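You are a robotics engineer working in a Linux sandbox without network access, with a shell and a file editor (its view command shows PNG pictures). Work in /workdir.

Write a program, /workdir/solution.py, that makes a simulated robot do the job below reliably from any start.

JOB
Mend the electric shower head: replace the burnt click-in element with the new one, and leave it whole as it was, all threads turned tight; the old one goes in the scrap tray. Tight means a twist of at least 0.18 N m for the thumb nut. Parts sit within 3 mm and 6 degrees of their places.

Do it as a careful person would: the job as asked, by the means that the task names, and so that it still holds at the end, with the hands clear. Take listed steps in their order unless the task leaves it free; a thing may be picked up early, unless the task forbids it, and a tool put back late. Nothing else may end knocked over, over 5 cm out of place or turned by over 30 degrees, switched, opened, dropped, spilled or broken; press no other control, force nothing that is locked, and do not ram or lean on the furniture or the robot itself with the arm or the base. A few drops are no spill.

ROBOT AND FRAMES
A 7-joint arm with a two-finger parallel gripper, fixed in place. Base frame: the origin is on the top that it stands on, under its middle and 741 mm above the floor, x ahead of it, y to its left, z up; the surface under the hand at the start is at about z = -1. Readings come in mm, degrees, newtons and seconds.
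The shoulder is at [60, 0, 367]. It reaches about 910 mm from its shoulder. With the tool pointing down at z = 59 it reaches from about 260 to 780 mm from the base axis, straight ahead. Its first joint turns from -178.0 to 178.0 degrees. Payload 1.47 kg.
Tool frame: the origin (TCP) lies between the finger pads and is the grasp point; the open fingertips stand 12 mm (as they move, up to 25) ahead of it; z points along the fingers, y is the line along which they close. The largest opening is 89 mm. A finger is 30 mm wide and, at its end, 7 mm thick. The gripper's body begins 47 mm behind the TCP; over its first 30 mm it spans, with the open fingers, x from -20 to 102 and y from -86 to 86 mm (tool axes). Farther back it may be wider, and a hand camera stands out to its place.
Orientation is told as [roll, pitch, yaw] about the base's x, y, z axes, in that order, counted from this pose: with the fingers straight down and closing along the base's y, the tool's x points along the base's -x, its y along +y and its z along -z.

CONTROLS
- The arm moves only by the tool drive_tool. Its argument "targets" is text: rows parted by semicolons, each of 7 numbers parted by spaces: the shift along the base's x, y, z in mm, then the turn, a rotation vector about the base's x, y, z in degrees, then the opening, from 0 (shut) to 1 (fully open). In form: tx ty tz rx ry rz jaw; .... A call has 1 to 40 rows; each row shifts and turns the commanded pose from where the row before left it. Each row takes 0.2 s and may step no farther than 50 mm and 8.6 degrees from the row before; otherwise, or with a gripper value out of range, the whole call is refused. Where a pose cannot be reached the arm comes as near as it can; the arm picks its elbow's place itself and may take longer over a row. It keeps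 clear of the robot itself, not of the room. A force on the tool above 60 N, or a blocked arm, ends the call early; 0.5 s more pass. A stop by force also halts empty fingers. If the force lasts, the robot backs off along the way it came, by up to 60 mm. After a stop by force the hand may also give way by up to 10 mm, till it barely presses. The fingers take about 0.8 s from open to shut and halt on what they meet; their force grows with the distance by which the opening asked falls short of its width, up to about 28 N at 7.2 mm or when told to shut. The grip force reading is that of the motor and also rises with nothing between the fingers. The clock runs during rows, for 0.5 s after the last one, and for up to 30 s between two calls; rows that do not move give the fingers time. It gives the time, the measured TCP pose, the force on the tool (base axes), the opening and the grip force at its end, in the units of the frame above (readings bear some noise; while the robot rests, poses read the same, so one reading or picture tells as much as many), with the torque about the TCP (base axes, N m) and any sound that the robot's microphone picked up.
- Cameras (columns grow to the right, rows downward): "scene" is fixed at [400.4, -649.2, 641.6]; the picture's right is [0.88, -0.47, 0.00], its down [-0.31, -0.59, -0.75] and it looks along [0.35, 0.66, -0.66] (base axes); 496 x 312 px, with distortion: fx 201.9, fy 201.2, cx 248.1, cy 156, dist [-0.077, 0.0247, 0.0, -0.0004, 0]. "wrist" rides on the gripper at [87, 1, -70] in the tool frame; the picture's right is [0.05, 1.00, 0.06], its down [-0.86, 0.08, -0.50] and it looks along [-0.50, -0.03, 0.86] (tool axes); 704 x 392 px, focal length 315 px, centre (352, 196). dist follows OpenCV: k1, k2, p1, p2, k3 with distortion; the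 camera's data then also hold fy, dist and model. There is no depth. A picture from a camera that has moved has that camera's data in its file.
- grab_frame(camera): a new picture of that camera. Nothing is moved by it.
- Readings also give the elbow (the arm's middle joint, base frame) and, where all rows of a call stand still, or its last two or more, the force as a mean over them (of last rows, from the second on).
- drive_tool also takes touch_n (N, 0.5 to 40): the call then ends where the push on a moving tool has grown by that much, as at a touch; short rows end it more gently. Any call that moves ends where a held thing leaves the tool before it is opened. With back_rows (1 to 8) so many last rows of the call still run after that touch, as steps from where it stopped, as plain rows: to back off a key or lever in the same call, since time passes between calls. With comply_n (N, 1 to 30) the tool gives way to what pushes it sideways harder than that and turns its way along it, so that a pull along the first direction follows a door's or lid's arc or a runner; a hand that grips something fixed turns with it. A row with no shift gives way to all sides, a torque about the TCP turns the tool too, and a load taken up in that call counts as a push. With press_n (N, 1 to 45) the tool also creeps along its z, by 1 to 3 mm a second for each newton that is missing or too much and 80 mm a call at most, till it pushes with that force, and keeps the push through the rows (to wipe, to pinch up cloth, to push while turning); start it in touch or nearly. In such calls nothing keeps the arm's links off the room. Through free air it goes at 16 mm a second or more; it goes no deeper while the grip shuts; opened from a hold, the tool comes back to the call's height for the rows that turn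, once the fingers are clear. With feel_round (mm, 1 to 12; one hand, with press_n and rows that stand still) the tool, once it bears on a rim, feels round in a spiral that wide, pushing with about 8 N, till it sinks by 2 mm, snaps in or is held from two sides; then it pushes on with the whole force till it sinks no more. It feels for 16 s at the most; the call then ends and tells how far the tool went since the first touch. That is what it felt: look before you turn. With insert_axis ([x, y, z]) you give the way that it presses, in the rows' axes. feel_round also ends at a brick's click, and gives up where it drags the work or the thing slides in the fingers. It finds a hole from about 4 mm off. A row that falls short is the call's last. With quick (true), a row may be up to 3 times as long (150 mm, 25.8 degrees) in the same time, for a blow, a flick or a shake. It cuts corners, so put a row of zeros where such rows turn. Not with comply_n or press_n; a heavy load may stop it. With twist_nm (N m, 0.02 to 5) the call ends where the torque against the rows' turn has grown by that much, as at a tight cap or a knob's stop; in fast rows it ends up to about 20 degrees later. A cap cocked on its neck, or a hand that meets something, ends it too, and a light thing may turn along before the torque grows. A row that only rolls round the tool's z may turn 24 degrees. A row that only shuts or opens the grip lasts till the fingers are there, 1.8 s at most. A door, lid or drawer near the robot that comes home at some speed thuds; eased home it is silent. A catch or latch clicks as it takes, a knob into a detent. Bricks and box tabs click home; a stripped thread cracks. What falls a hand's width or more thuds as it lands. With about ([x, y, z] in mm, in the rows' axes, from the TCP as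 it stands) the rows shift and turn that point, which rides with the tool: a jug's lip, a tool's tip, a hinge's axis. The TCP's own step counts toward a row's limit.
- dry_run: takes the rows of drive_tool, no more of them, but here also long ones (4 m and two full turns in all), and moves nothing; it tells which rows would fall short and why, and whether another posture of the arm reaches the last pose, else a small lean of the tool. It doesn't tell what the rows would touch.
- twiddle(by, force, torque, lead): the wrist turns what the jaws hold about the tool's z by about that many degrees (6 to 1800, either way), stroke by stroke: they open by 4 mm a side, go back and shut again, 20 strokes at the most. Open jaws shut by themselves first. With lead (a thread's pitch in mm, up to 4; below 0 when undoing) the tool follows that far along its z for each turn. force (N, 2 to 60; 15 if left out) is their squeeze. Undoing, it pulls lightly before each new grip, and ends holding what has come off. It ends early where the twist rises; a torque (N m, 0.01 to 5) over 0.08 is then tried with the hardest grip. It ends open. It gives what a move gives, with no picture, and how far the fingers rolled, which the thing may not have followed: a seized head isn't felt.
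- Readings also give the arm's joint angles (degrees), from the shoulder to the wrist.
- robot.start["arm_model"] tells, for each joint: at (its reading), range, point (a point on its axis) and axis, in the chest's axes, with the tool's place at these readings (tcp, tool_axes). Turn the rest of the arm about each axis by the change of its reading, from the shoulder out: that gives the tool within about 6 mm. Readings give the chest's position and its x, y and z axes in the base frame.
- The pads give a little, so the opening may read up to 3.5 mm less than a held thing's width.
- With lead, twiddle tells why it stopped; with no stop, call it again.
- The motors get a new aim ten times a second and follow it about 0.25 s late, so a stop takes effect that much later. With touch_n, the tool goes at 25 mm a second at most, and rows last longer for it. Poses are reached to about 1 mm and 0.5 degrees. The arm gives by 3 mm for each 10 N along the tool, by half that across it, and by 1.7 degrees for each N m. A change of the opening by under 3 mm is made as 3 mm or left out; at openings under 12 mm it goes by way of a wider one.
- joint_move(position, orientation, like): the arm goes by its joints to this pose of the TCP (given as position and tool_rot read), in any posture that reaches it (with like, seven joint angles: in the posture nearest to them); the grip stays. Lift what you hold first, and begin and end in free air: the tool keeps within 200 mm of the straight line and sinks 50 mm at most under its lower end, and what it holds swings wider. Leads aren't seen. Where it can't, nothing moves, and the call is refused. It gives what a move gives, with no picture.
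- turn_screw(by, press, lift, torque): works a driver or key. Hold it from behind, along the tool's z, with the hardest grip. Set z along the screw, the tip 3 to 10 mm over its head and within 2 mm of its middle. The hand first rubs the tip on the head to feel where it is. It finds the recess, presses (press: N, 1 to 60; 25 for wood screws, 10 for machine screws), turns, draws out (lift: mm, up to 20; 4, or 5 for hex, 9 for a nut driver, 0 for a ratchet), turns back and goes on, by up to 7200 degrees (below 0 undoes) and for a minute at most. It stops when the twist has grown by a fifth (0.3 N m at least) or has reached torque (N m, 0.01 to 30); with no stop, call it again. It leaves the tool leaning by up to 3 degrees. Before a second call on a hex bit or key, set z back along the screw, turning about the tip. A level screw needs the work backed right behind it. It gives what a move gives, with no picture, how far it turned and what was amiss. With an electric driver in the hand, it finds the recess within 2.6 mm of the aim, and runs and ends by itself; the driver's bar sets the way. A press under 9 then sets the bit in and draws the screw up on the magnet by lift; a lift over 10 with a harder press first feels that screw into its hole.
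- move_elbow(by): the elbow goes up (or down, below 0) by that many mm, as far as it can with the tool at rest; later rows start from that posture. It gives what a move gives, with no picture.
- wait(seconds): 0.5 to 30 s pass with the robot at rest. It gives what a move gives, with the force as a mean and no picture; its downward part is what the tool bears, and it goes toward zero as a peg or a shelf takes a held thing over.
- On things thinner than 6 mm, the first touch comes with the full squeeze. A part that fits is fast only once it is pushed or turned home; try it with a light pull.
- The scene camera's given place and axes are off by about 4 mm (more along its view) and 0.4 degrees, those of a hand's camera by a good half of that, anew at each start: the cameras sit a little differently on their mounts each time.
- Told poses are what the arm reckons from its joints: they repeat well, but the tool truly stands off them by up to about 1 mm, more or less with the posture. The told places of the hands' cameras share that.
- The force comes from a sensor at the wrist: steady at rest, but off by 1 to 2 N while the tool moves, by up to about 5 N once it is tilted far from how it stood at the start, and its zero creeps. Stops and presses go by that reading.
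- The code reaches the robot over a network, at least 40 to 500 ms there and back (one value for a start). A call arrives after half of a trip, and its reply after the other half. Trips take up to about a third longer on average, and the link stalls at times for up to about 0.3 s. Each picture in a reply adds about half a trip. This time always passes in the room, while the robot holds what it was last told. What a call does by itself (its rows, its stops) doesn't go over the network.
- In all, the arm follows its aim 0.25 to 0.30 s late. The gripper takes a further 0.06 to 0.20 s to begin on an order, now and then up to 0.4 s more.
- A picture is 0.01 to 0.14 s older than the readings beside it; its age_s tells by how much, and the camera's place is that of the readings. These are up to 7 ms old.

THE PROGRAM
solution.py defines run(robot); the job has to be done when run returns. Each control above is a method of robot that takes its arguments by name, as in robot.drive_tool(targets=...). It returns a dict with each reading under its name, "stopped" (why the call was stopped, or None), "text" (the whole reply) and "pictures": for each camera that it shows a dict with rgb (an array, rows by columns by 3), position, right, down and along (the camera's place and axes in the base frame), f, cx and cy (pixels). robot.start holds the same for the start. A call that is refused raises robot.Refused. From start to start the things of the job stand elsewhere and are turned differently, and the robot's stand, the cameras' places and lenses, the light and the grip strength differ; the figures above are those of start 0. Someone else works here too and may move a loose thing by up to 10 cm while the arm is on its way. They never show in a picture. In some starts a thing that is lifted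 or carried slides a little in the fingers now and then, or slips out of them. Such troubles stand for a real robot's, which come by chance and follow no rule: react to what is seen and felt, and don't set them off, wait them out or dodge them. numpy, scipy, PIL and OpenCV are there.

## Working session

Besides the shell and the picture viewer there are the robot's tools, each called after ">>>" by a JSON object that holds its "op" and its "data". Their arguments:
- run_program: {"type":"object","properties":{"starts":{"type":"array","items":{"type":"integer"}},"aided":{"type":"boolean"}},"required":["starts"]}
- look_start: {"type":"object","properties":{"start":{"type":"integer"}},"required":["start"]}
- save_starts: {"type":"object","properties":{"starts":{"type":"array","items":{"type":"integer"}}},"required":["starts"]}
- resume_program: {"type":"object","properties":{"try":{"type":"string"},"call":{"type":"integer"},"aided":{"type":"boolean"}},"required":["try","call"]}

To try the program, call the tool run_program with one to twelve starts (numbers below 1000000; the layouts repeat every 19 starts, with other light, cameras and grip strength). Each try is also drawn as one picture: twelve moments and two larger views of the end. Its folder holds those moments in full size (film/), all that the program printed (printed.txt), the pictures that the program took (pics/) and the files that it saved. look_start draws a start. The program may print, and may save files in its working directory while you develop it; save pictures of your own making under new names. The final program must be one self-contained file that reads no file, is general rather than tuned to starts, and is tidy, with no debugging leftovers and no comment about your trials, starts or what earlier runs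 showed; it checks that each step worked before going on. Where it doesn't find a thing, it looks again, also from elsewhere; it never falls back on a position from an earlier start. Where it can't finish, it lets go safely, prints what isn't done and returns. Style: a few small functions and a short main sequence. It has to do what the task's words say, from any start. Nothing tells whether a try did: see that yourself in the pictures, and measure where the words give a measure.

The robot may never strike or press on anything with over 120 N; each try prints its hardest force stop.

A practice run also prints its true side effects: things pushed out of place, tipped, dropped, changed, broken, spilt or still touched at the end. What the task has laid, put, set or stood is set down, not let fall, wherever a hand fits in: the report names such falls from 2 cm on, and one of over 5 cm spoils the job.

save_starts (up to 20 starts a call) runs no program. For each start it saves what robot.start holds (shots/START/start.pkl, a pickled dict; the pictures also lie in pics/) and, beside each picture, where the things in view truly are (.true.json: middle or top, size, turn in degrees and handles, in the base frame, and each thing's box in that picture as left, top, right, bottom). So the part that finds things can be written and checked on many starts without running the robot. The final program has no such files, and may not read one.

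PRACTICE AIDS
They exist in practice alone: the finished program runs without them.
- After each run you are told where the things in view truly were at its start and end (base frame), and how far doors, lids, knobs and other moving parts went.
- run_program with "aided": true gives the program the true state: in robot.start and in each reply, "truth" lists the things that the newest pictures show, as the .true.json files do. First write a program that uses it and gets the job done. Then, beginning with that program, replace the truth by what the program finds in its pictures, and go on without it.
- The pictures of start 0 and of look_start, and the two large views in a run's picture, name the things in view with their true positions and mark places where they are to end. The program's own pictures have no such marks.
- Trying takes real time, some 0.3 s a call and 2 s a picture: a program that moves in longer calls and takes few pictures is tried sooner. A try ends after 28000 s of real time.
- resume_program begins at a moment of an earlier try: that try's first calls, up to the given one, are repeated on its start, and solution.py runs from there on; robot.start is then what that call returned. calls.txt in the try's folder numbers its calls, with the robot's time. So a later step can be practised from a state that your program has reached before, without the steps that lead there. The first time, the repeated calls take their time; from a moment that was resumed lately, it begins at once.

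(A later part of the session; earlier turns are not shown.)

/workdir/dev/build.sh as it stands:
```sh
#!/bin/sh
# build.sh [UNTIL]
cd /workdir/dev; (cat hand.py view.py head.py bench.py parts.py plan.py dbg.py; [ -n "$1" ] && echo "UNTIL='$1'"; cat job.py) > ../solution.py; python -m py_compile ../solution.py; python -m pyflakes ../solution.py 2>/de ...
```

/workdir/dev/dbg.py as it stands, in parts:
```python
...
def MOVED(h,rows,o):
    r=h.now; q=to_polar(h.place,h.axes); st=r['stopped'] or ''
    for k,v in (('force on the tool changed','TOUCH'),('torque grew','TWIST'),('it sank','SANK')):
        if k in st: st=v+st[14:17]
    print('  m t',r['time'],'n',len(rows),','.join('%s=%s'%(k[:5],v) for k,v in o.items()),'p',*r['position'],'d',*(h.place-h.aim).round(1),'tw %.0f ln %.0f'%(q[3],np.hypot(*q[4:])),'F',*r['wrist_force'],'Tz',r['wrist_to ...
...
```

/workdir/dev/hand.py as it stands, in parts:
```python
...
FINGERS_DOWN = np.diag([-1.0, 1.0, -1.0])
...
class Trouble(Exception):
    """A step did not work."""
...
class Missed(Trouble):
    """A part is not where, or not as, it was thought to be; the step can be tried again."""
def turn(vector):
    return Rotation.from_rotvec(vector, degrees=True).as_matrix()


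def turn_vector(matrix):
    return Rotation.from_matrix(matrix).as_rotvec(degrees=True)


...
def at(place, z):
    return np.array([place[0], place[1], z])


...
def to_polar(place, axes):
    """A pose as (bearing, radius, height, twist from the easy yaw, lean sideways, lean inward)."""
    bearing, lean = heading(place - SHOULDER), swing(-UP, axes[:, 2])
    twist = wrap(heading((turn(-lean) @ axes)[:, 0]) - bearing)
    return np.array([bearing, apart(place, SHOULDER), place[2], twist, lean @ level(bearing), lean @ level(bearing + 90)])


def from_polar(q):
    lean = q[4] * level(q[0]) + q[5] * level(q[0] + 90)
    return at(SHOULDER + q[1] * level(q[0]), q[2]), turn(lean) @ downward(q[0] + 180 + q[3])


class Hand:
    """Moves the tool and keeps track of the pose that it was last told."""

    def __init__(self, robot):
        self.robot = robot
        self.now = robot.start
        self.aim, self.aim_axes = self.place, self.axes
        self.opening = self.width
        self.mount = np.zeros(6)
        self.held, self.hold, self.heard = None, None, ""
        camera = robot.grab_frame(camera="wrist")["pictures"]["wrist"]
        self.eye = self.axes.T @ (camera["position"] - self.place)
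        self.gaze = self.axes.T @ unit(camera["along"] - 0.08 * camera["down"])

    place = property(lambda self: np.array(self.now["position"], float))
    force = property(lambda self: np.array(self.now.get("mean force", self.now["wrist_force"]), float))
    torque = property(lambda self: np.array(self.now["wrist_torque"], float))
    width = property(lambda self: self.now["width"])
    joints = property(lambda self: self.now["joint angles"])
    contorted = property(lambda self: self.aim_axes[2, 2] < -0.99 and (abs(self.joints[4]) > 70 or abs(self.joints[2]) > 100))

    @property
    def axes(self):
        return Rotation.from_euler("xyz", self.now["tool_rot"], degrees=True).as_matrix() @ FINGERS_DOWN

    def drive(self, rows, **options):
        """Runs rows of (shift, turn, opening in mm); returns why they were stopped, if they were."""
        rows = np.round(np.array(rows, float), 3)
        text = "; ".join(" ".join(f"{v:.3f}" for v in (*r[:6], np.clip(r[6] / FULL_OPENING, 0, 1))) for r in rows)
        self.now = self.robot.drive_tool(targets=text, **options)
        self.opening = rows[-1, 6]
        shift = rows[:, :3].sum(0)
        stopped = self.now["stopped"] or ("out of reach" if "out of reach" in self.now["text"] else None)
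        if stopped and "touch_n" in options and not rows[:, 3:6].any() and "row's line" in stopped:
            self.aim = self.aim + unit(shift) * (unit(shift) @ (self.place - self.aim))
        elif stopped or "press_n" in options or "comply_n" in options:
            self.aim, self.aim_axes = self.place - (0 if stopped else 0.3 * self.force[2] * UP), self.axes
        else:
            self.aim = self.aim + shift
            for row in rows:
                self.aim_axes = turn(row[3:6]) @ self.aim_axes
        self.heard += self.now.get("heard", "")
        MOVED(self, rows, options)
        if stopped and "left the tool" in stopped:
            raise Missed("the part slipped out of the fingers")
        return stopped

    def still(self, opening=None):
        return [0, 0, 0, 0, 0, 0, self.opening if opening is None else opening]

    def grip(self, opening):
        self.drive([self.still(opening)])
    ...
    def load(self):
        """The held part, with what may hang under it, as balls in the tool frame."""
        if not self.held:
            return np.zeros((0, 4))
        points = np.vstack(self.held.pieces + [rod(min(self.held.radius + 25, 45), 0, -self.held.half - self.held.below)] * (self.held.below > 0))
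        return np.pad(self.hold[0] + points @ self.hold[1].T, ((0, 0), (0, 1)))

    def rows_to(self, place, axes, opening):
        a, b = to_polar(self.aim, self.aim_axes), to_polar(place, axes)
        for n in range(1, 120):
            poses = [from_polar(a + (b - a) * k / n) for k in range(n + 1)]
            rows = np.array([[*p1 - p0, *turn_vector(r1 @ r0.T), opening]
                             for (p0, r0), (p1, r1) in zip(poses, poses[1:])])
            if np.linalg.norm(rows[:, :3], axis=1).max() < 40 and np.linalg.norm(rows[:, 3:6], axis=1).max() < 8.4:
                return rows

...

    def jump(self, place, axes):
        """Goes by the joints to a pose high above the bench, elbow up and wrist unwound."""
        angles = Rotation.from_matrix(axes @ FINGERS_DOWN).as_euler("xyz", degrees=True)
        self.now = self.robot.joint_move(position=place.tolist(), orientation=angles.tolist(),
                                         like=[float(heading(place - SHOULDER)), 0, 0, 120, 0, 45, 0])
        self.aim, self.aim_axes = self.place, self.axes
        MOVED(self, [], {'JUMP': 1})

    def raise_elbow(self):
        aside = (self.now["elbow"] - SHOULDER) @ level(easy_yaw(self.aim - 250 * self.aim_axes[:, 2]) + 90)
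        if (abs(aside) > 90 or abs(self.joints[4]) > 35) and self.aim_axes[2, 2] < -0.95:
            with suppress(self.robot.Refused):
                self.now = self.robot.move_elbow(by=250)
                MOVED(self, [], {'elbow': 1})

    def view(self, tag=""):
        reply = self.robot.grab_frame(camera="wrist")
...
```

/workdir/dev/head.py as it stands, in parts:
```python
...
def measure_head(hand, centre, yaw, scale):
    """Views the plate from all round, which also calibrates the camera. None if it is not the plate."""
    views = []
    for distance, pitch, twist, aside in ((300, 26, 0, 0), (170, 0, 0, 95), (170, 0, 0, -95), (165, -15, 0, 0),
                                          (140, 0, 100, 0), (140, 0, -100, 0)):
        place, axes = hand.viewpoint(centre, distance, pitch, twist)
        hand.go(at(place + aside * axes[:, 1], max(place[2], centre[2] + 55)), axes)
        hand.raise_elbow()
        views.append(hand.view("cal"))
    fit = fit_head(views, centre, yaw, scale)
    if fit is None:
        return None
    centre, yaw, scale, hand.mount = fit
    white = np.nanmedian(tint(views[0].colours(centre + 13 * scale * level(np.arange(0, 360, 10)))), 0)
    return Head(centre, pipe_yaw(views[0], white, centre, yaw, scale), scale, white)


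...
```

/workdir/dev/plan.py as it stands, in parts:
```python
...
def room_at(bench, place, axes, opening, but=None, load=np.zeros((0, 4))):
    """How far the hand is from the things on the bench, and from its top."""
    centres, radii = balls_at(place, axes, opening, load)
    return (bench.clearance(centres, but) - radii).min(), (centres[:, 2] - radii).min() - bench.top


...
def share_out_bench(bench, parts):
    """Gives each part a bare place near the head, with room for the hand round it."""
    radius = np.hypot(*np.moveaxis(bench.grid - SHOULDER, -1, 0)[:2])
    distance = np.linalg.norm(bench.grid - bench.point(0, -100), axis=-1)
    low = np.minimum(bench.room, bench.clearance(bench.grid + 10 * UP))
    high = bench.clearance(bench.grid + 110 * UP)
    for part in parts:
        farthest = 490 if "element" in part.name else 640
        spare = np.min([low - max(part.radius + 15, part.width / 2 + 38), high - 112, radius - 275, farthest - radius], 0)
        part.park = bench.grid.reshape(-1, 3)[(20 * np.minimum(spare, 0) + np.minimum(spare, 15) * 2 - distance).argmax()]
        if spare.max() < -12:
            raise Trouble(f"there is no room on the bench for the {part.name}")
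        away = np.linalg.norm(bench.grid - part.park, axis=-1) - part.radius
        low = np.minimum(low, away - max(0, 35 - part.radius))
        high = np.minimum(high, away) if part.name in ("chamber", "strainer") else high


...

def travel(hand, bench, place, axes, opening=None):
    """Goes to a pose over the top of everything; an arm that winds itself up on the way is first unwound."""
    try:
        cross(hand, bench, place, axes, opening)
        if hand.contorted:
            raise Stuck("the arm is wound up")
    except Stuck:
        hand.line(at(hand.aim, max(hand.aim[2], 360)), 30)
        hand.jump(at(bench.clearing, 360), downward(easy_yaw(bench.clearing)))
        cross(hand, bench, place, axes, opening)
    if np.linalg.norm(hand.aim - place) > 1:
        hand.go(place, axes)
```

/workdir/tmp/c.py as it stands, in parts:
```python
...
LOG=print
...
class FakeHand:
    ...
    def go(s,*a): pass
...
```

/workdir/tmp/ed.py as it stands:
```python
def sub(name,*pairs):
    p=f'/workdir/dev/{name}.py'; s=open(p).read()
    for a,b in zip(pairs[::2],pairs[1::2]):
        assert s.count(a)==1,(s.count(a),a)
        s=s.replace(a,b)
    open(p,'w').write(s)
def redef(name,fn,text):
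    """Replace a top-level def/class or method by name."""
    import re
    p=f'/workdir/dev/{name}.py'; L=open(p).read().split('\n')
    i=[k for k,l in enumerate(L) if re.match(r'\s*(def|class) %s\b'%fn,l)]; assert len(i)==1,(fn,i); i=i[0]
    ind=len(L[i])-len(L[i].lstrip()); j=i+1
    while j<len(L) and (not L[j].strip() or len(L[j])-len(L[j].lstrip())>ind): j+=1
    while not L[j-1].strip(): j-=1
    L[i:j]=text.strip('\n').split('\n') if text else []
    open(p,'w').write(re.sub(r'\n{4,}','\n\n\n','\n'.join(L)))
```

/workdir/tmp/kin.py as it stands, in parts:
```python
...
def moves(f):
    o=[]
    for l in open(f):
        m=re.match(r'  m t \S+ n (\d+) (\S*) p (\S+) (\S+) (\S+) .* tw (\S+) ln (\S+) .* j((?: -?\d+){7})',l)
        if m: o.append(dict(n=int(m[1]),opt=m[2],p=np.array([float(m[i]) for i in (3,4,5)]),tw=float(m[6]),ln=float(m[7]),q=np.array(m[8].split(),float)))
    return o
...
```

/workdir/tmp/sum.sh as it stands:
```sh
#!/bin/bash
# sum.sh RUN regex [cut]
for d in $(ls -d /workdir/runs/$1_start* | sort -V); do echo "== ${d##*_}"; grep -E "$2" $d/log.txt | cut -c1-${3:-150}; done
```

```bash
cd /workdir && cat > tmp/p.py <<'EOF'
exec(open('/workdir/tmp/ed.py').read())
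sub('hand','''class Hand:''','''def arc(start, end, count):
    """The `count` poses that lead from one pose to another, round the robot."""
    return [from_polar(q) for q in np.linspace(to_polar(*start), to_polar(*end), count + 1)[1:]]


class Arm:
    """The chain of joints, by the robot's own model of it."""

    def __init__(self, start):
        self.model, self.chest = start["arm_model"], np.array(start["chest position"])

    def pose(self, joints):
        place, axes = np.array(self.model["tcp"]), np.transpose(self.model["tool_axes"])
        turns = turn((joints - self.model["at"])[:, None] * self.model["axis"])
        for point, rotation in zip(self.model["point"][::-1], turns[::-1]):
            place, axes = point + rotation @ (place - point), rotation @ axes
        return self.chest + place, axes

    def posture(self, place, axes, like=None):
        """Joint angles for a pose: near `like`, or else with the elbow up and the wrist unwound."""
        def misses(joints):
            there, turned = self.pose(joints)
            return np.r_[there - place, 5 * turn_vector(turned @ axes.T), 0.02 * (joints - like)]

        if like is None:
            bearing, _, _, twist, _, lean = to_polar(place, axes)
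            like = [bearing - twist / 7, 20, twist / 7, 120, 0, 35 + lean, -twist]
        return optimize.least_squares(misses, like, ftol=1e-4).x


class Hand:''',
'''        self.robot = robot
        self.now = robot.start
''','''        self.robot, self.arm, self.now = robot, Arm(robot.start), robot.start
''',
'''    contorted = property(lambda self: self.aim_axes[2, 2] < -0.99 and (abs(self.joints[4]) > 70 or abs(self.joints[2]) > 100))
''','',
'''        self.heard += self.now.get("heard", "")
        MOVED(self, rows, options)
        if stopped and "left the tool" in stopped:
            raise Missed("the part slipped out of the fingers")
        return stopped
''','''        MOVED(self, rows, options)
        self.listen()
        return stopped

    def listen(self):
        self.heard += self.now.get("heard", "")
        if "left the tool" in self.now["text"]:
            raise Missed("the part slipped out of the fingers")
''',
'(self.held.below > 0))','bool(self.held.below))',
'''        a, b = to_polar(self.aim, self.aim_axes), to_polar(place, axes)
        for n in range(1, 120):
            poses = [from_polar(a + (b - a) * k / n) for k in range(n + 1)]
''','''        for count in range(1, 120):
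            poses = [(self.aim, self.aim_axes)] + arc((self.aim, self.aim_axes), (place, axes), count)
''')
redef('hand','jump','''
    def jump(self, place, axes):
        """Goes to a pose by the joints, which also undoes any winding up of the arm."""
        angles = Rotation.from_matrix(axes @ FINGERS_DOWN).as_euler("xyz", degrees=True)
        try:
            self.now = self.robot.joint_move(position=place.tolist(), orientation=angles.tolist(),
                                             like=self.arm.posture(place, axes).tolist())
        except self.robot.Refused:
            LOG("REFUSED")
            return self.go(place, axes)
        self.aim, self.aim_axes = self.place, self.axes
        MOVED(self, [], {'JUMP': "%.1f/%.0f" % (np.linalg.norm(place - self.place), abs(self.arm.posture(place, axes) - self.joints).max())})
        self.listen()
        if self.now["stopped"]:
            raise Trouble(self.now["stopped"])
''')
redef('hand','raise_elbow','')
sub('head','        hand.raise_elbow()\n','')
sub('job','    hand.raise_elbow()\n','')
redef('plan','cross','''
def legs(start, end):
    """Poses that split a way into pieces short enough for joint moves."""
    change = to_polar(*end) - to_polar(*start)
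    return arc(start, end, 1 + int(max(abs(change[0]) / 70, np.linalg.norm(change[4:]) / 45)))


def joint_path(hand, start, end):
    """The poses that the tool passes in those joint moves."""
    joints = hand.arm.posture(*start, like=hand.joints)
    for leg in legs(start, end):
        for joints in np.linspace(joints, hand.arm.posture(*leg), 16):
            yield hand.arm.pose(joints)
''')
redef('plan','travel','''
def travel(hand, bench, place, axes, opening=None):
    """Goes up, across and down, by the lowest way that clears everything. An empty hand crosses by its joints."""
    def clear(poses):
        return all(min(room_at(bench, *pose, widest, hand.held, hand.load())) > (14 if hand.held else 24) for pose in poses)

    widest = max(hand.width, opening or 0)
    for z in np.arange(min(hand.aim[2], place[2], 400), 420, 12):
        start, end = (at(hand.aim, max(z, hand.aim[2])), hand.aim_axes), (at(place, max(z, place[2])), axes)
        if clear([start] + arc(start, end, 24)) and (hand.held or clear(joint_path(hand, start, end))):
            break
    if z > hand.aim[2] + 1:
        hand.go(*start)
    if hand.held:
        hand.go(*end)
    for leg in [] if hand.held else legs(start, end):
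        hand.jump(*leg)
    if np.linalg.norm(hand.aim - place) > 1 or opening not in (None, hand.opening):
        hand.go(place, axes, opening)
''')
sub('plan','''    distance = np.linalg.norm(bench.grid - bench.point(0, -100), axis=-1)
''','','''        farthest = 490''','''        distance = np.linalg.norm(bench.grid - part.seat + 50 * bench.head.axes[:, 1], axis=-1)
        farthest = 490''')
EOF
python tmp/p.py; dev/build.sh; cat > tmp/t17.py <<'EOF'
exec(open('/workdir/tmp/c.py').read())
A=Arm(pickle.load(open('/workdir/shots/1/start.pkl','rb')))
for x in ([0,450,100,0,0,0],[40,450,100,120,0,0],[40,300,30,-120,0,0],[-100,450,50,0,0,-60],[40,450,50,90,45,0],[40,600,50,30,15,-25],[40,780,50,27,20,-40],[40,300,330,0,0,-26],[40,350,50,0,0,45]):
    t=time.time(); p=from_polar(np.array(x,float)); q=A.posture(*p); print(q.round(),np.linalg.norm(A.pose(q)[0]-p[0]).round(2),round(time.time()-t,2))
EOF
python tmp/t17.py
```

```text
1267 ../solution.py
[ -0.  21.  -0. 133.  -0.  26.  -0.] 0.0 0.02
[  28.   22.   11.  133.   -9.   26. -113.] 0.0 0.01
[ 40.  21.   0. 160.   1.  -1. 119.] 0.01 0.01
[-100.   64.    0.  143.    0.  -87.    0.] 0.01 0.01
[ -12.   48.   36.  120.   25.   40. -134.] 0.0 0.01
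[  9.  50.  28. 116.  -5.  -3. -41.] 0.0 0.01
[ 16.  78.  35.  70.  -2.   4. -51.] 0.01 0.01
[ 40. -59.  -0. 169.  -0.  44.  -0.] 0.02 0.01
[ 40.  44.  -0. 108.  -0.  73.  -0.] 0.0 0.01
```

```bash
cd /workdir && dev/build.sh && grep -n "def travel" -A20 solution.py
```

```text
1267 ../solution.py
912:def travel(hand, bench, place, axes, opening=None):
913-    """Goes up, across and down, by the lowest way that clears everything. An empty hand crosses by its joints."""
914-    def clear(poses):
915-        return all(min(room_at(bench, *pose, widest, hand.held, hand.load())) > (14 if hand.held else 24) for pose in poses)
916-
917-    widest = max(hand.width, opening or 0)
918-    for z in np.arange(min(hand.aim[2], place[2], 400), 420, 12):
919-        start, end = (at(hand.aim, max(z, hand.aim[2])), hand.aim_axes), (at(place, max(z, place[2])), axes)
920-        if clear([start] + arc(start, end, 24)) and (hand.held or clear(joint_path(hand, start, end))):
921-            break
922-    if z > hand.aim[2] + 1:
923-        hand.go(*start)
924-    if hand.held:
925-        hand.go(*end)
926-    for leg in [] if hand.held else legs(start, end):
927-        hand.jump(*leg)
928-    if np.linalg.norm(hand.aim - place) > 1 or opening not in (None, hand.opening):
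929-        hand.go(place, axes, opening)
930-
931-import pickle, sys, time as _time
932-np.set_printoptions(suppress=True,precision=2,linewidth=170)
```

>>> {"op": "run_program", "data": {"starts": [0,1,3,5,6,11,15,12], "aided": true}}

```text
start 0: the program ran to its end; ended at 1112 s after 684 calls; force stops 1, the hardest at 60 N; side effects: none; picture: runs/032_start0/film.png
truly, at the start (base frame, mm): spray plate middle [458.0, 193.0, 113.0], turned 14.0 degrees; new element middle [572.0, -3.0, 12.0], turned -66.0 degrees; thumb nut middle [475.0, 124.0, 108.0], turned 142.0 degrees; thumb nut middle [518.0, 274.0, 108.0], turned 14.0 degrees; thumb nut middle [367.0, 237.0, 108.0], turned -135.0 degrees; scrap tray top [270.0, 131.0, 3.0], turned 17.0 degrees; leaflet middle [485.0, 507.0, 129.0], turned 20.0 degrees; scrap tray middle [270.0, 131.0, 14.0], turned 17.0 degrees
truly, at the end (base frame, mm): spray plate middle [459.0, 193.0, 112.0], turned 14.0 degrees; thumb nut middle [475.0, 124.0, 108.0], turned 98.0 degrees; thumb nut middle [518.0, 274.0, 108.0], turned 134.0 degrees; thumb nut middle [367.0, 237.0, 108.0], turned 177.0 degrees; burnt click-in element middle [274.0, 134.0, 28.0], turned 93.0 degrees; scrap tray top [270.0, 131.0, 3.0], turned 17.0 degrees; scrap tray middle [270.0, 131.0, 14.0], turned 17.0 degrees; leaflet middle [485.0, 507.0, 129.0], turned 20.0 degrees

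start 1: the program ran to its end; ended at 166 s after 107 calls; force stops 0; side effects: sh element is still touched; picture: runs/032_start1/film.png
truly, at the start (base frame, mm): spray plate middle [457.0, 274.0, 109.0], turned 14.0 degrees; new element middle [586.0, 232.0, 5.0], turned 19.0 degrees; thumb nut middle [476.0, 202.0, 106.0], turned 97.0 degrees; thumb nut middle [520.0, 359.0, 107.0], turned 83.0 degrees; thumb nut middle [362.0, 319.0, 104.0], turned 14.0 degrees; scrap tray top [290.0, 219.0, -5.0], turned 95.0 degrees; leaflet middle [297.0, 505.0, 119.0], turned 15.0 degrees; scrap tray middle [290.0, 219.0, 5.0], turned 95.0 degrees
truly, at the end (base frame, mm): spray plate middle [457.0, 274.0, 109.0], turned 14.0 degrees; new element middle [93.0, 336.0, 249.0], turned -21.0 degrees; thumb nut middle [476.0, 202.0, 106.0], turned 97.0 degrees; thumb nut middle [520.0, 359.0, 107.0], turned 83.0 degrees; thumb nut middle [362.0, 319.0, 104.0], turned 14.0 degrees; scrap tray top [290.0, 219.0, -5.0], turned 95.0 degrees; leaflet middle [297.0, 505.0, 119.0], turned 15.0 degrees; scrap tray middle [290.0, 219.0, 5.0], turned 95.0 degrees

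start 3: the program ran to its end; ended at 1180 s after 665 calls; force stops 0; side effects: none; picture: runs/032_start3/film.png
truly, at the start (base frame, mm): spray plate middle [199.0, -395.0, 111.0], turned -87.0 degrees; new element middle [181.0, -527.0, 5.0], turned 147.0 degrees; thumb nut middle [124.0, -399.0, 105.0], turned -87.0 degrees; thumb nut middle [272.0, -473.0, 105.0], turned -87.0 degrees; thumb nut middle [262.0, -308.0, 107.0], turned -65.0 degrees; scrap tray top [206.0, -120.0, -5.0], turned -79.0 degrees; leaflet middle [493.0, -436.0, 131.0], turned -99.0 degrees; scrap tray middle [206.0, -120.0, 5.0], turned -79.0 degrees
truly, at the end (base frame, mm): spray plate middle [200.0, -396.0, 111.0], turned -86.0 degrees; thumb nut middle [124.0, -399.0, 105.0], turned -17.0 degrees; thumb nut middle [272.0, -473.0, 105.0], turned 12.0 degrees; thumb nut middle [262.0, -308.0, 105.0], turned -88.0 degrees; burnt click-in element middle [223.0, -133.0, 22.0], turned -6.0 degrees; scrap tray top [206.0, -120.0, -5.0], turned -79.0 degrees; leaflet middle [493.0, -436.0, 131.0], turned -99.0 degrees; scrap tray middle [206.0, -120.0, 5.0], turned -79.0 degrees

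start 5: the program ran to its end; ended at 1431 s after 719 calls; force stops 0; side effects: none; picture: runs/032_start5/film.png
truly, at the start (base frame, mm): spray plate middle [518.0, -40.0, 104.0], turned -11.0 degrees; new element middle [660.0, -51.0, 4.0], turned 66.0 degrees; thumb nut middle [504.0, -109.0, 100.0], turned -17.0 degrees; thumb nut middle [606.0, 8.0, 99.0], turned -11.0 degrees; thumb nut middle [454.0, 37.0, 100.0], turned -127.0 degrees; scrap tray top [308.0, 33.0, -5.0], turned 27.0 degrees; leaflet middle [531.0, 269.0, 115.0], turned -7.0 degrees
truly, at the end (base frame, mm): spray plate middle [518.0, -40.0, 104.0], turned -11.0 degrees; thumb nut middle [504.0, -109.0, 99.0], turned 164.0 degrees; thumb nut middle [606.0, 8.0, 99.0], turned 52.0 degrees; thumb nut middle [252.0, 268.0, 2.0], turned 35.0 degrees; burnt click-in element middle [309.0, 33.0, 20.0], turned -73.0 degrees; scrap tray top [308.0, 33.0, -5.0], turned 27.0 degrees; scrap tray middle [308.0, 33.0, 6.0], turned 27.0 degrees; leaflet middle [531.0, 269.0, 115.0], turned -7.0 degrees

start 6: the program ran to its end; ended at 568 s after 312 calls; force stops 0; side effects: none; picture: runs/032_start6/film.png
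truly, at the start (base frame, mm): spray plate middle [469.0, -106.0, 114.0], turned -30.0 degrees; new element middle [621.0, -231.0, 10.0], turned -15.0 degrees; thumb nut middle [432.0, -170.0, 110.0], turned 30.0 degrees; thumb nut middle [574.0, -88.0, 110.0], turned -48.0 degrees; thumb nut middle [432.0, -7.0, 109.0], turned -30.0 degrees; scrap tray top [352.0, 72.0, 0.0], turned -130.0 degrees
truly, at the end (base frame, mm): coil spacer middle [175.0, -276.0, 2.0], turned -91.0 degrees; heating chamber middle [291.0, -177.0, 33.0], turned -75.0 degrees; strainer disc middle [605.0, -334.0, 3.0], turned -31.0 degrees; flow restrictor middle [499.0, -465.0, 6.0], turned -90.0 degrees; spray plate middle [419.0, -322.0, 18.0], turned -60.0 degrees; new element middle [320.0, -329.0, 11.0], turned -82.0 degrees; thumb nut middle [266.0, 202.0, 7.0], turned -133.0 degrees; thumb nut middle [361.0, 245.0, 7.0], turned -125.0 degrees; thumb nut middle [273.0, 303.0, 7.0], turned -27.0 degrees; burnt click-in element middle [353.0, 74.0, 27.0], turned -59.0 degrees; scrap tray top [352.0, 72.0, 0.0], turned -130.0 degrees; scrap tray middle [352.0, 72.0, 11.0], turned -130.0 degrees

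start 11: the program ran to its end; ended at 1105 s after 667 calls; force stops 0; side effects: none; picture: runs/032_start11/film.png
truly, at the start (base frame, mm): spray plate middle [433.0, 69.0, 111.0], turned -15.0 degrees; new element middle [468.0, -40.0, 11.0], turned 148.0 degrees; thumb nut middle [415.0, 1.0, 106.0], turned -15.0 degrees; thumb nut middle [523.0, 111.0, 106.0], turned -15.0 degrees; thumb nut middle [374.0, 150.0, 107.0], turned -153.0 degrees; scrap tray top [202.0, 208.0, 2.0], turned -1.0 degrees
truly, at the end (base frame, mm): spray plate middle [434.0, 69.0, 111.0], turned -15.0 degrees; thumb nut middle [415.0, 1.0, 106.0], turned 76.0 degrees; thumb nut middle [523.0, 111.0, 106.0], turned 83.0 degrees; thumb nut middle [374.0, 150.0, 106.0], turned 169.0 degrees; burnt click-in element middle [203.0, 209.0, 27.0], turned 63.0 degrees; scrap tray top [202.0, 208.0, 2.0], turned -1.0 degrees; scrap tray middle [202.0, 208.0, 13.0], turned -1.0 degrees; leaflet middle [436.0, 424.0, 140.0], turned -18.0 degrees

start 15: the program ran to its end; ended at 471 s after 239 calls; force stops 0; side effects: sh nut2 is still touched; picture: runs/032_start15/film.png
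truly, at the start (base frame, mm): spray plate middle [507.0, 92.0, 112.0], turned 4.0 degrees; new element middle [701.0, 287.0, 6.0], turned 51.0 degrees; thumb nut middle [512.0, 16.0, 107.0], turned 4.0 degrees; thumb nut middle [585.0, 168.0, 107.0], turned 4.0 degrees; thumb nut middle [418.0, 155.0, 108.0], turned 79.0 degrees; scrap tray top [338.0, 56.0, -4.0], turned 160.0 degrees; leaflet middle [405.0, 414.0, 124.0], turned 6.0 degrees; scrap tray middle [338.0, 56.0, 6.0], turned 160.0 degrees
truly, at the end (base frame, mm): spray plate middle [507.0, 92.0, 112.0], turned 4.0 degrees; new element middle [297.0, 212.0, 19.0], turned 29.0 degrees; thumb nut middle [345.0, -234.0, 3.0], turned 92.0 degrees; thumb nut middle [619.0, 278.0, 3.0], turned 150.0 degrees; thumb nut middle [417.0, 156.0, 125.0], turned -161.0 degrees; scrap tray top [338.0, 56.0, -4.0], turned 160.0 degrees; scrap tray middle [338.0, 56.0, 6.0], turned 160.0 degrees; leaflet middle [405.0, 414.0, 124.0], turned 6.0 degrees

start 12: the program ran to its end; ended at 511 s after 276 calls; force stops 0; side effects: sh burnt is still touched; picture: runs/032_start12/film.png
truly, at the start (base frame, mm): spray plate middle [402.0, 224.0, 104.0], turned 5.0 degrees; new element middle [357.0, 94.0, 4.0], turned -169.0 degrees; thumb nut middle [408.0, 153.0, 100.0], turned -168.0 degrees; thumb nut middle [474.0, 294.0, 99.0], turned 5.0 degrees; thumb nut middle [319.0, 280.0, 100.0], turned 131.0 degrees; scrap tray top [199.0, 218.0, -5.0], turned -176.0 degrees; leaflet middle [370.0, 584.0, 122.0], turned 4.0 degrees; scrap tray middle [199.0, 218.0, 5.0], turned -176.0 degrees
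truly, at the end (base frame, mm): coil spacer middle [674.0, 93.0, -4.0], turned -14.0 degrees; heating chamber middle [350.0, -28.0, 26.0], turned -15.0 degrees; strainer disc middle [349.0, -27.0, 55.0], turned -15.0 degrees; flow restrictor middle [540.0, 412.0, 0.0], turned 0.0 degrees; spray plate middle [499.0, 30.0, 11.0], turned -30.0 degrees; burnt click-in element middle [199.0, 218.0, 46.0], turned 63.0 degrees; scrap tray top [199.0, 218.0, -5.0], turned -176.0 degrees; scrap tray middle [199.0, 218.0, 5.0], turned -176.0 degrees; leaflet middle [370.0, 584.0, 122.0], turned 4.0 degrees
```

```bash
cd /workdir; for d in runs/032_*; do echo $d $(tail -1 $d/log.txt | cut -c1-200); done; grep -v "^  m" runs/032_start0/log.txt | sed -n '/STEP open/,$p' | grep -v "cost" | cut -c1-130
```

```text
runs/032_start0 STEP DONE 1111.9
runs/032_start1 <run_path>.Stuck: out of reach
runs/032_start11 STEP DONE 1104.5
runs/032_start12 <run_path>.Stuck: out of reach
runs/032_start15 <run_path>.Trouble: there is no way to put the thumb nut down
runs/032_start3 STEP DONE 1179.8
runs/032_start5 <run_path>.Trouble: the thumb nut could not be stood up
runs/032_start6 <run_path>.Trouble: the new element lies where the hand can't get at it
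STEP open 408.1
SHOT 28 inside spray plate true-thought [  5.07 -18.96   0.75] yaw 14.0 tilt 0
set down spray plate -0.2
SHOT 29 parked spray plate true-thought [ -5.61 -19.2   -0.05] yaw -13.0 tilt 0
SHOT 30 inside restrictor true-thought [ 0.07 -0.96  1.12] yaw 14.0 tilt 0
set down restrictor -0.78
SHOT 31 parked restrictor true-thought [-0.25 -0.51  0.61] yaw -45.0 tilt 0
SHOT 32 inside strainer true-thought [ 0.07 -0.96  0.86] yaw 14.0 tilt 0
set down strainer 0.2
SHOT 33 parked strainer true-thought [ 0.12 -0.4   0.65] yaw 74.0 tilt 0
SHOT 34 inside chamber true-thought [0.07 0.04 0.88] yaw 14.0 tilt 0
set down chamber -0.74
SHOT 35 parked chamber true-thought [-0.24 -1.16  0.38] yaw -15.0 tilt 0
SHOT 36 inside spacer true-thought [ 0.07 -0.96  0.78] yaw 14.0 tilt 0
set down spacer -0.72
SHOT 37 parked spacer true-thought [-0.41 -0.91  0.58] yaw 15.0 tilt 0
STEP scrap 537.2
SEEN 38 scrap tray 0.96 [272.61 133.95  13.6 ] up from last 4.7 err [ 2.61  2.95 -0.4 ] yaw 17.0 tilt 0
set down burnt element -0.53
SHOT 39 parked burnt element true-thought [-0.26 -0.1   0.24] yaw 93.0 tilt 0
STEP click 560.3
SEEN 40 new element 0.95 [ 536.65 -107.62   24.29] up from last 0.5 err [-0.35  0.38 -0.71] yaw -16.0 tilt 0
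SEEN 41 new element 0.94 [ 536.65 -107.62   24.29] up from last 0.0 err [-0.35  0.38 -0.71] yaw -16.0 tilt 0
SHOT 42 over new element true-thought [ 0.33 -1.1   0.31] yaw -44.0 tilt 0
SHOT 43 seated new element true-thought [ 0.07 -0.96  0.94] yaw 17.0 tilt 0
STEP back spacer 602.1
SEEN 44 spacer 0.98 [684.66 -19.59   4.14] up from last 0.9 err [-0.34  1.41  0.14] yaw 15.0 tilt 0
SEEN 45 spacer 0.98 [684.66 -19.59   4.14] up from last 0.0 err [-0.34  1.41  0.14] yaw 15.0 tilt 0
SHOT 46 over spacer true-thought [ 0.44 -0.68 -0.24] yaw 13.0 tilt 0
seated spacer 0.22
SHOT 47 seated spacer true-thought [1.07 0.04 0.78] yaw 13.0 tilt 0
STEP back chamber 627.4
SEEN 48 chamber 1.00 [617.24 113.16  34.36] up from last 0.0 err [0.24 1.16 0.36] yaw -15.0 tilt 0
SEEN 49 chamber 1.00 [617.24 113.16  34.36] up from last 0.0 err [0.24 1.16 0.36] yaw -15.0 tilt 0
SHOT 50 over chamber true-thought [-0.17 -0.65  0.04] yaw 13.0 tilt 0
seated chamber 0.84
SHOT 51 seated chamber true-thought [1.07 1.04 0.88] yaw 13.0 tilt 0
STEP back strainer 656.6
SEEN 52 strainer 0.95 [239.88 304.4    5.15] up from last 0.0 err [-0.12  0.4  -0.85] yaw 74.0 tilt 0
SEEN 53 strainer 0.93 [239.88 304.4    5.15] up from last 0.0 err [-0.12  0.4  -0.85] yaw 74.0 tilt 0
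SHOT 54 over strainer true-thought [ 0.24 -0.84  0.65] yaw 13.0 tilt 0
seated strainer 0.01
SHOT 55 seated strainer true-thought [ 1.07 -0.96  0.86] yaw 9.0 tilt 0
STEP back restrictor 683.4
SEEN 56 restrictor 0.96 [ 311.   -148.24    8.17] up from last 1.1 err [ 1.   -0.24  0.17] yaw -45.0 tilt 0
SEEN 57 restrictor 0.96 [ 310.   -148.24    8.17] up from last 1.0 err [-0.   -0.24  0.17] yaw -45.0 tilt 0
SHOT 58 over restrictor true-thought [-1.32 -0.86 -0.57] yaw 14.0 tilt 1
seated restrictor 1.28
SHOT 59 seated restrictor true-thought [0.07 0.04 1.12] yaw 14.0 tilt 0
STEP back spray plate 709.8
SEEN 60 spray plate 0.96 [414.61  -8.8   19.25] up from last 1.0 err [ 4.61 19.2   0.25] yaw -13.0 tilt 0
SEEN 61 spray plate 0.96 [413.61  -8.8   19.25] up from last 1.0 err [ 3.61 19.2   0.25] yaw -13.0 tilt 0
SHOT 62 over spray plate true-thought [  4.74 -19.61   0.55] yaw 14.0 tilt 0
seated spray plate 0.3
SHOT 63 seated spray plate true-thought [  6.07 -18.96   0.75] yaw 14.0 tilt 0
STEP screw 734.3
SEEN 64 thumb nut 0.98 [629.09 -84.66   9.38] up from last 0.5 err [ 0.09  0.34 -0.62] yaw 12.0 tilt 0
SEEN 65 thumb nut 0.99 [629.09 -84.66   9.38] up from last 0.0 err [ 0.09  0.34 -0.62] yaw 12.0 tilt 0
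SHOT 66 over thumb nut true-thought [-0.84 -0.85 -0.58] yaw 157.0 tilt 0
seated thumb nut 0.12
SHOT 67 snug thumb nut true-thought [ 0.45 -0.22  0.88] yaw 120.0 tilt 0
STEP screw 836.1
SEEN 68 thumb nut 0.98 [656.22 241.3    9.38] up from last 0.9 err [-0.78  0.3  -0.62] yaw 121.0 tilt 0
SEEN 69 thumb nut 0.88 [656.22 240.3    9.38] up from last 1.0 err [-0.78 -0.7  -0.62] yaw 121.0 tilt 0
SHOT 70 over thumb nut true-thought [-0.42 -0.12 -0.18] yaw -170.0 tilt 0
seated thumb nut 0.22
SHOT 71 snug thumb nut true-thought [-0.11 -0.55  0.88] yaw 146.0 tilt 0
STEP screw 936.6
SEEN 72 thumb nut 0.98 [ 79.   350.64   9.38] up from last 0.8 err [-1.   -0.36 -0.62] yaw 109.0 tilt 0
SEEN 73 thumb nut 0.97 [ 79.   350.64   9.38] up from last 0.0 err [-1.   -0.36 -0.62] yaw 109.0 tilt 0
MISSED the part slipped out of the fingers
SEEN 74 thumb nut 0.55 [256.79 325.47   9.38] up from last 28.3 err [10.79  0.47 -0.62] yaw 159.0 tilt 0
SEEN 75 thumb nut 0.99 [245.54 325.72   9.38] up from last 37.3 err [-0.46  0.72 -0.62] yaw 159.0 tilt 0
SEEN 76 thumb nut 0.94 [245.54 324.72   9.38] up from last 1.0 err [-0.46 -0.28 -0.62] yaw 159.0 tilt 0
SHOT 77 over thumb nut true-thought [ 0.29 -0.5   0.22] yaw -133.0 tilt 0
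seated thumb nut 0.32
SHOT 78 snug thumb nut true-thought [ 0.86 -0.11  0.88] yaw -173.0 tilt 0
STEP tighten 1064.2
SHOT 79 tight thumb nut true-thought [ 0.45 -0.22  0.88] yaw 98.0 tilt 0
STEP tighten 1080.5
SHOT 80 tight thumb nut true-thought [-0.11 -0.55  0.88] yaw 134.0 tilt 0
STEP tighten 1094.7
SHOT 81 tight thumb nut true-thought [ 0.86 -0.11  0.88] yaw 177.0 tilt 0
STEP DONE 1111.9
```

```bash
cd /workdir && tmp/sum.sh 032 "MISSED|REFUSED|above 60|exceed|blocked" 200; for k in 1 15 12; do grep -m1 -B7 Traceback runs/032_start$k/log.txt | cut -c1-220; done; grep -ho "JUMP=[0-9./]*" runs/032*/log.txt | sed 's/JUMP=//' | awk -F/ '{if($1>1.5||$2>8)printf "%s ",$0; n++} END{print n}'
```

```text
== start0
MISSED the part slipped out of the fingers
== start1
MISSED the part slipped out of the fingers
== start3
MISSED the new element did not click in
== start5
MISSED the thumb nut has moved
== start6
== start11
MISSED the part slipped out of the fingers
MISSED the new element did not click in
MISSED the new element did not click in
== start12
== start15
SEEN 28 new element 0.79 [572.28  87.19   4.92] pin -168 from last 0.0 err [-0.72  0.19 -1.08] yaw 41.0 tilt 95
  m t 155.9 n 9 touch=4 p 557.6 84.2 18.4 d -0.0 0.1 -0.6 tw 2 ln 60 F 0.4 0.4 0.1 Tz -0.03 w 41.9 j 6 69 1 130 -4 -79 -2  
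  m t 157.2 n 1  p 557.6 84.2 18.4 d -0.0 0.1 -0.6 tw 2 ln 60 F 0.2 0.2 0.2 Tz 0.0 w 24.4 j 6 68 1 131 -4 -79 -2  
  m t 158.8 n 5  p 557.2 84.2 63.1 d -0.4 0.1 -0.9 tw 2 ln 60 F 0.2 0.1 -0.2 Tz -0.01 w 24.4 j 6 59 1 138 -4 -77 -2  
drop cost new element 1.99
  m t 160.7 n 5  p 556.8 83.9 263.1 d -0.8 -0.2 -0.5 tw 2 ln 60 F 0.3 0.1 -0.2 Tz 0.0 w 24.4 j 5 12 2 157 -6 -49 1  
  m t 166.0 n 20  p 79.5 340.1 263.1 d 0.0 0.0 0.0 tw 75 ln 34 F -0.1 0.3 -0.3 Tz -0.01 w 24.4 j 47 -14 56 139 -21 66 -50 out of reach, approached as far as the arm can: row 20 (row 20: the arm would meet the robot's bod
Traceback (most recent call last):
drop cost thumb nut inf
Traceback (most recent call last):
SEEN 33 scrap tray 0.86 [197.91 218.88   5.03] up from last 0.6 err [-1.09  0.88  0.03] yaw -176.0 tilt 0
  m t 509.9 n 5  p 197.7 218.9 88.1 d -0.2 -0.2 -0.7 tw 36 ln 0 F -0.2 -0.5 -0.3 Tz 0.0 w 23.3 j 52 0 5 171 -1 9 -35  
  m t 511.0 n 1  p 198.2 219.0 62.6 d 0.0 0.0 0.0 tw 36 ln 0 F 0.2 -0.9 0.6 Tz 0.0 w 23.3 j 52 8 3 170 -9 2 -30 out of reach, approached as far as the arm can: row 1 (row 1: the arm would meet the robot's body; short by 
Traceback (most recent call last):
2.0/5 2.2/3 2.1/1 1.7/2 1.6/3 1.9/1 0.6/9 1.6/0 2.1/1 1.9/8 0.4/10 1.6/2 0.4/25 0.6/13 0.9/9 0.3/14 0.6/14 1.6/1 1.9/3 259
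```

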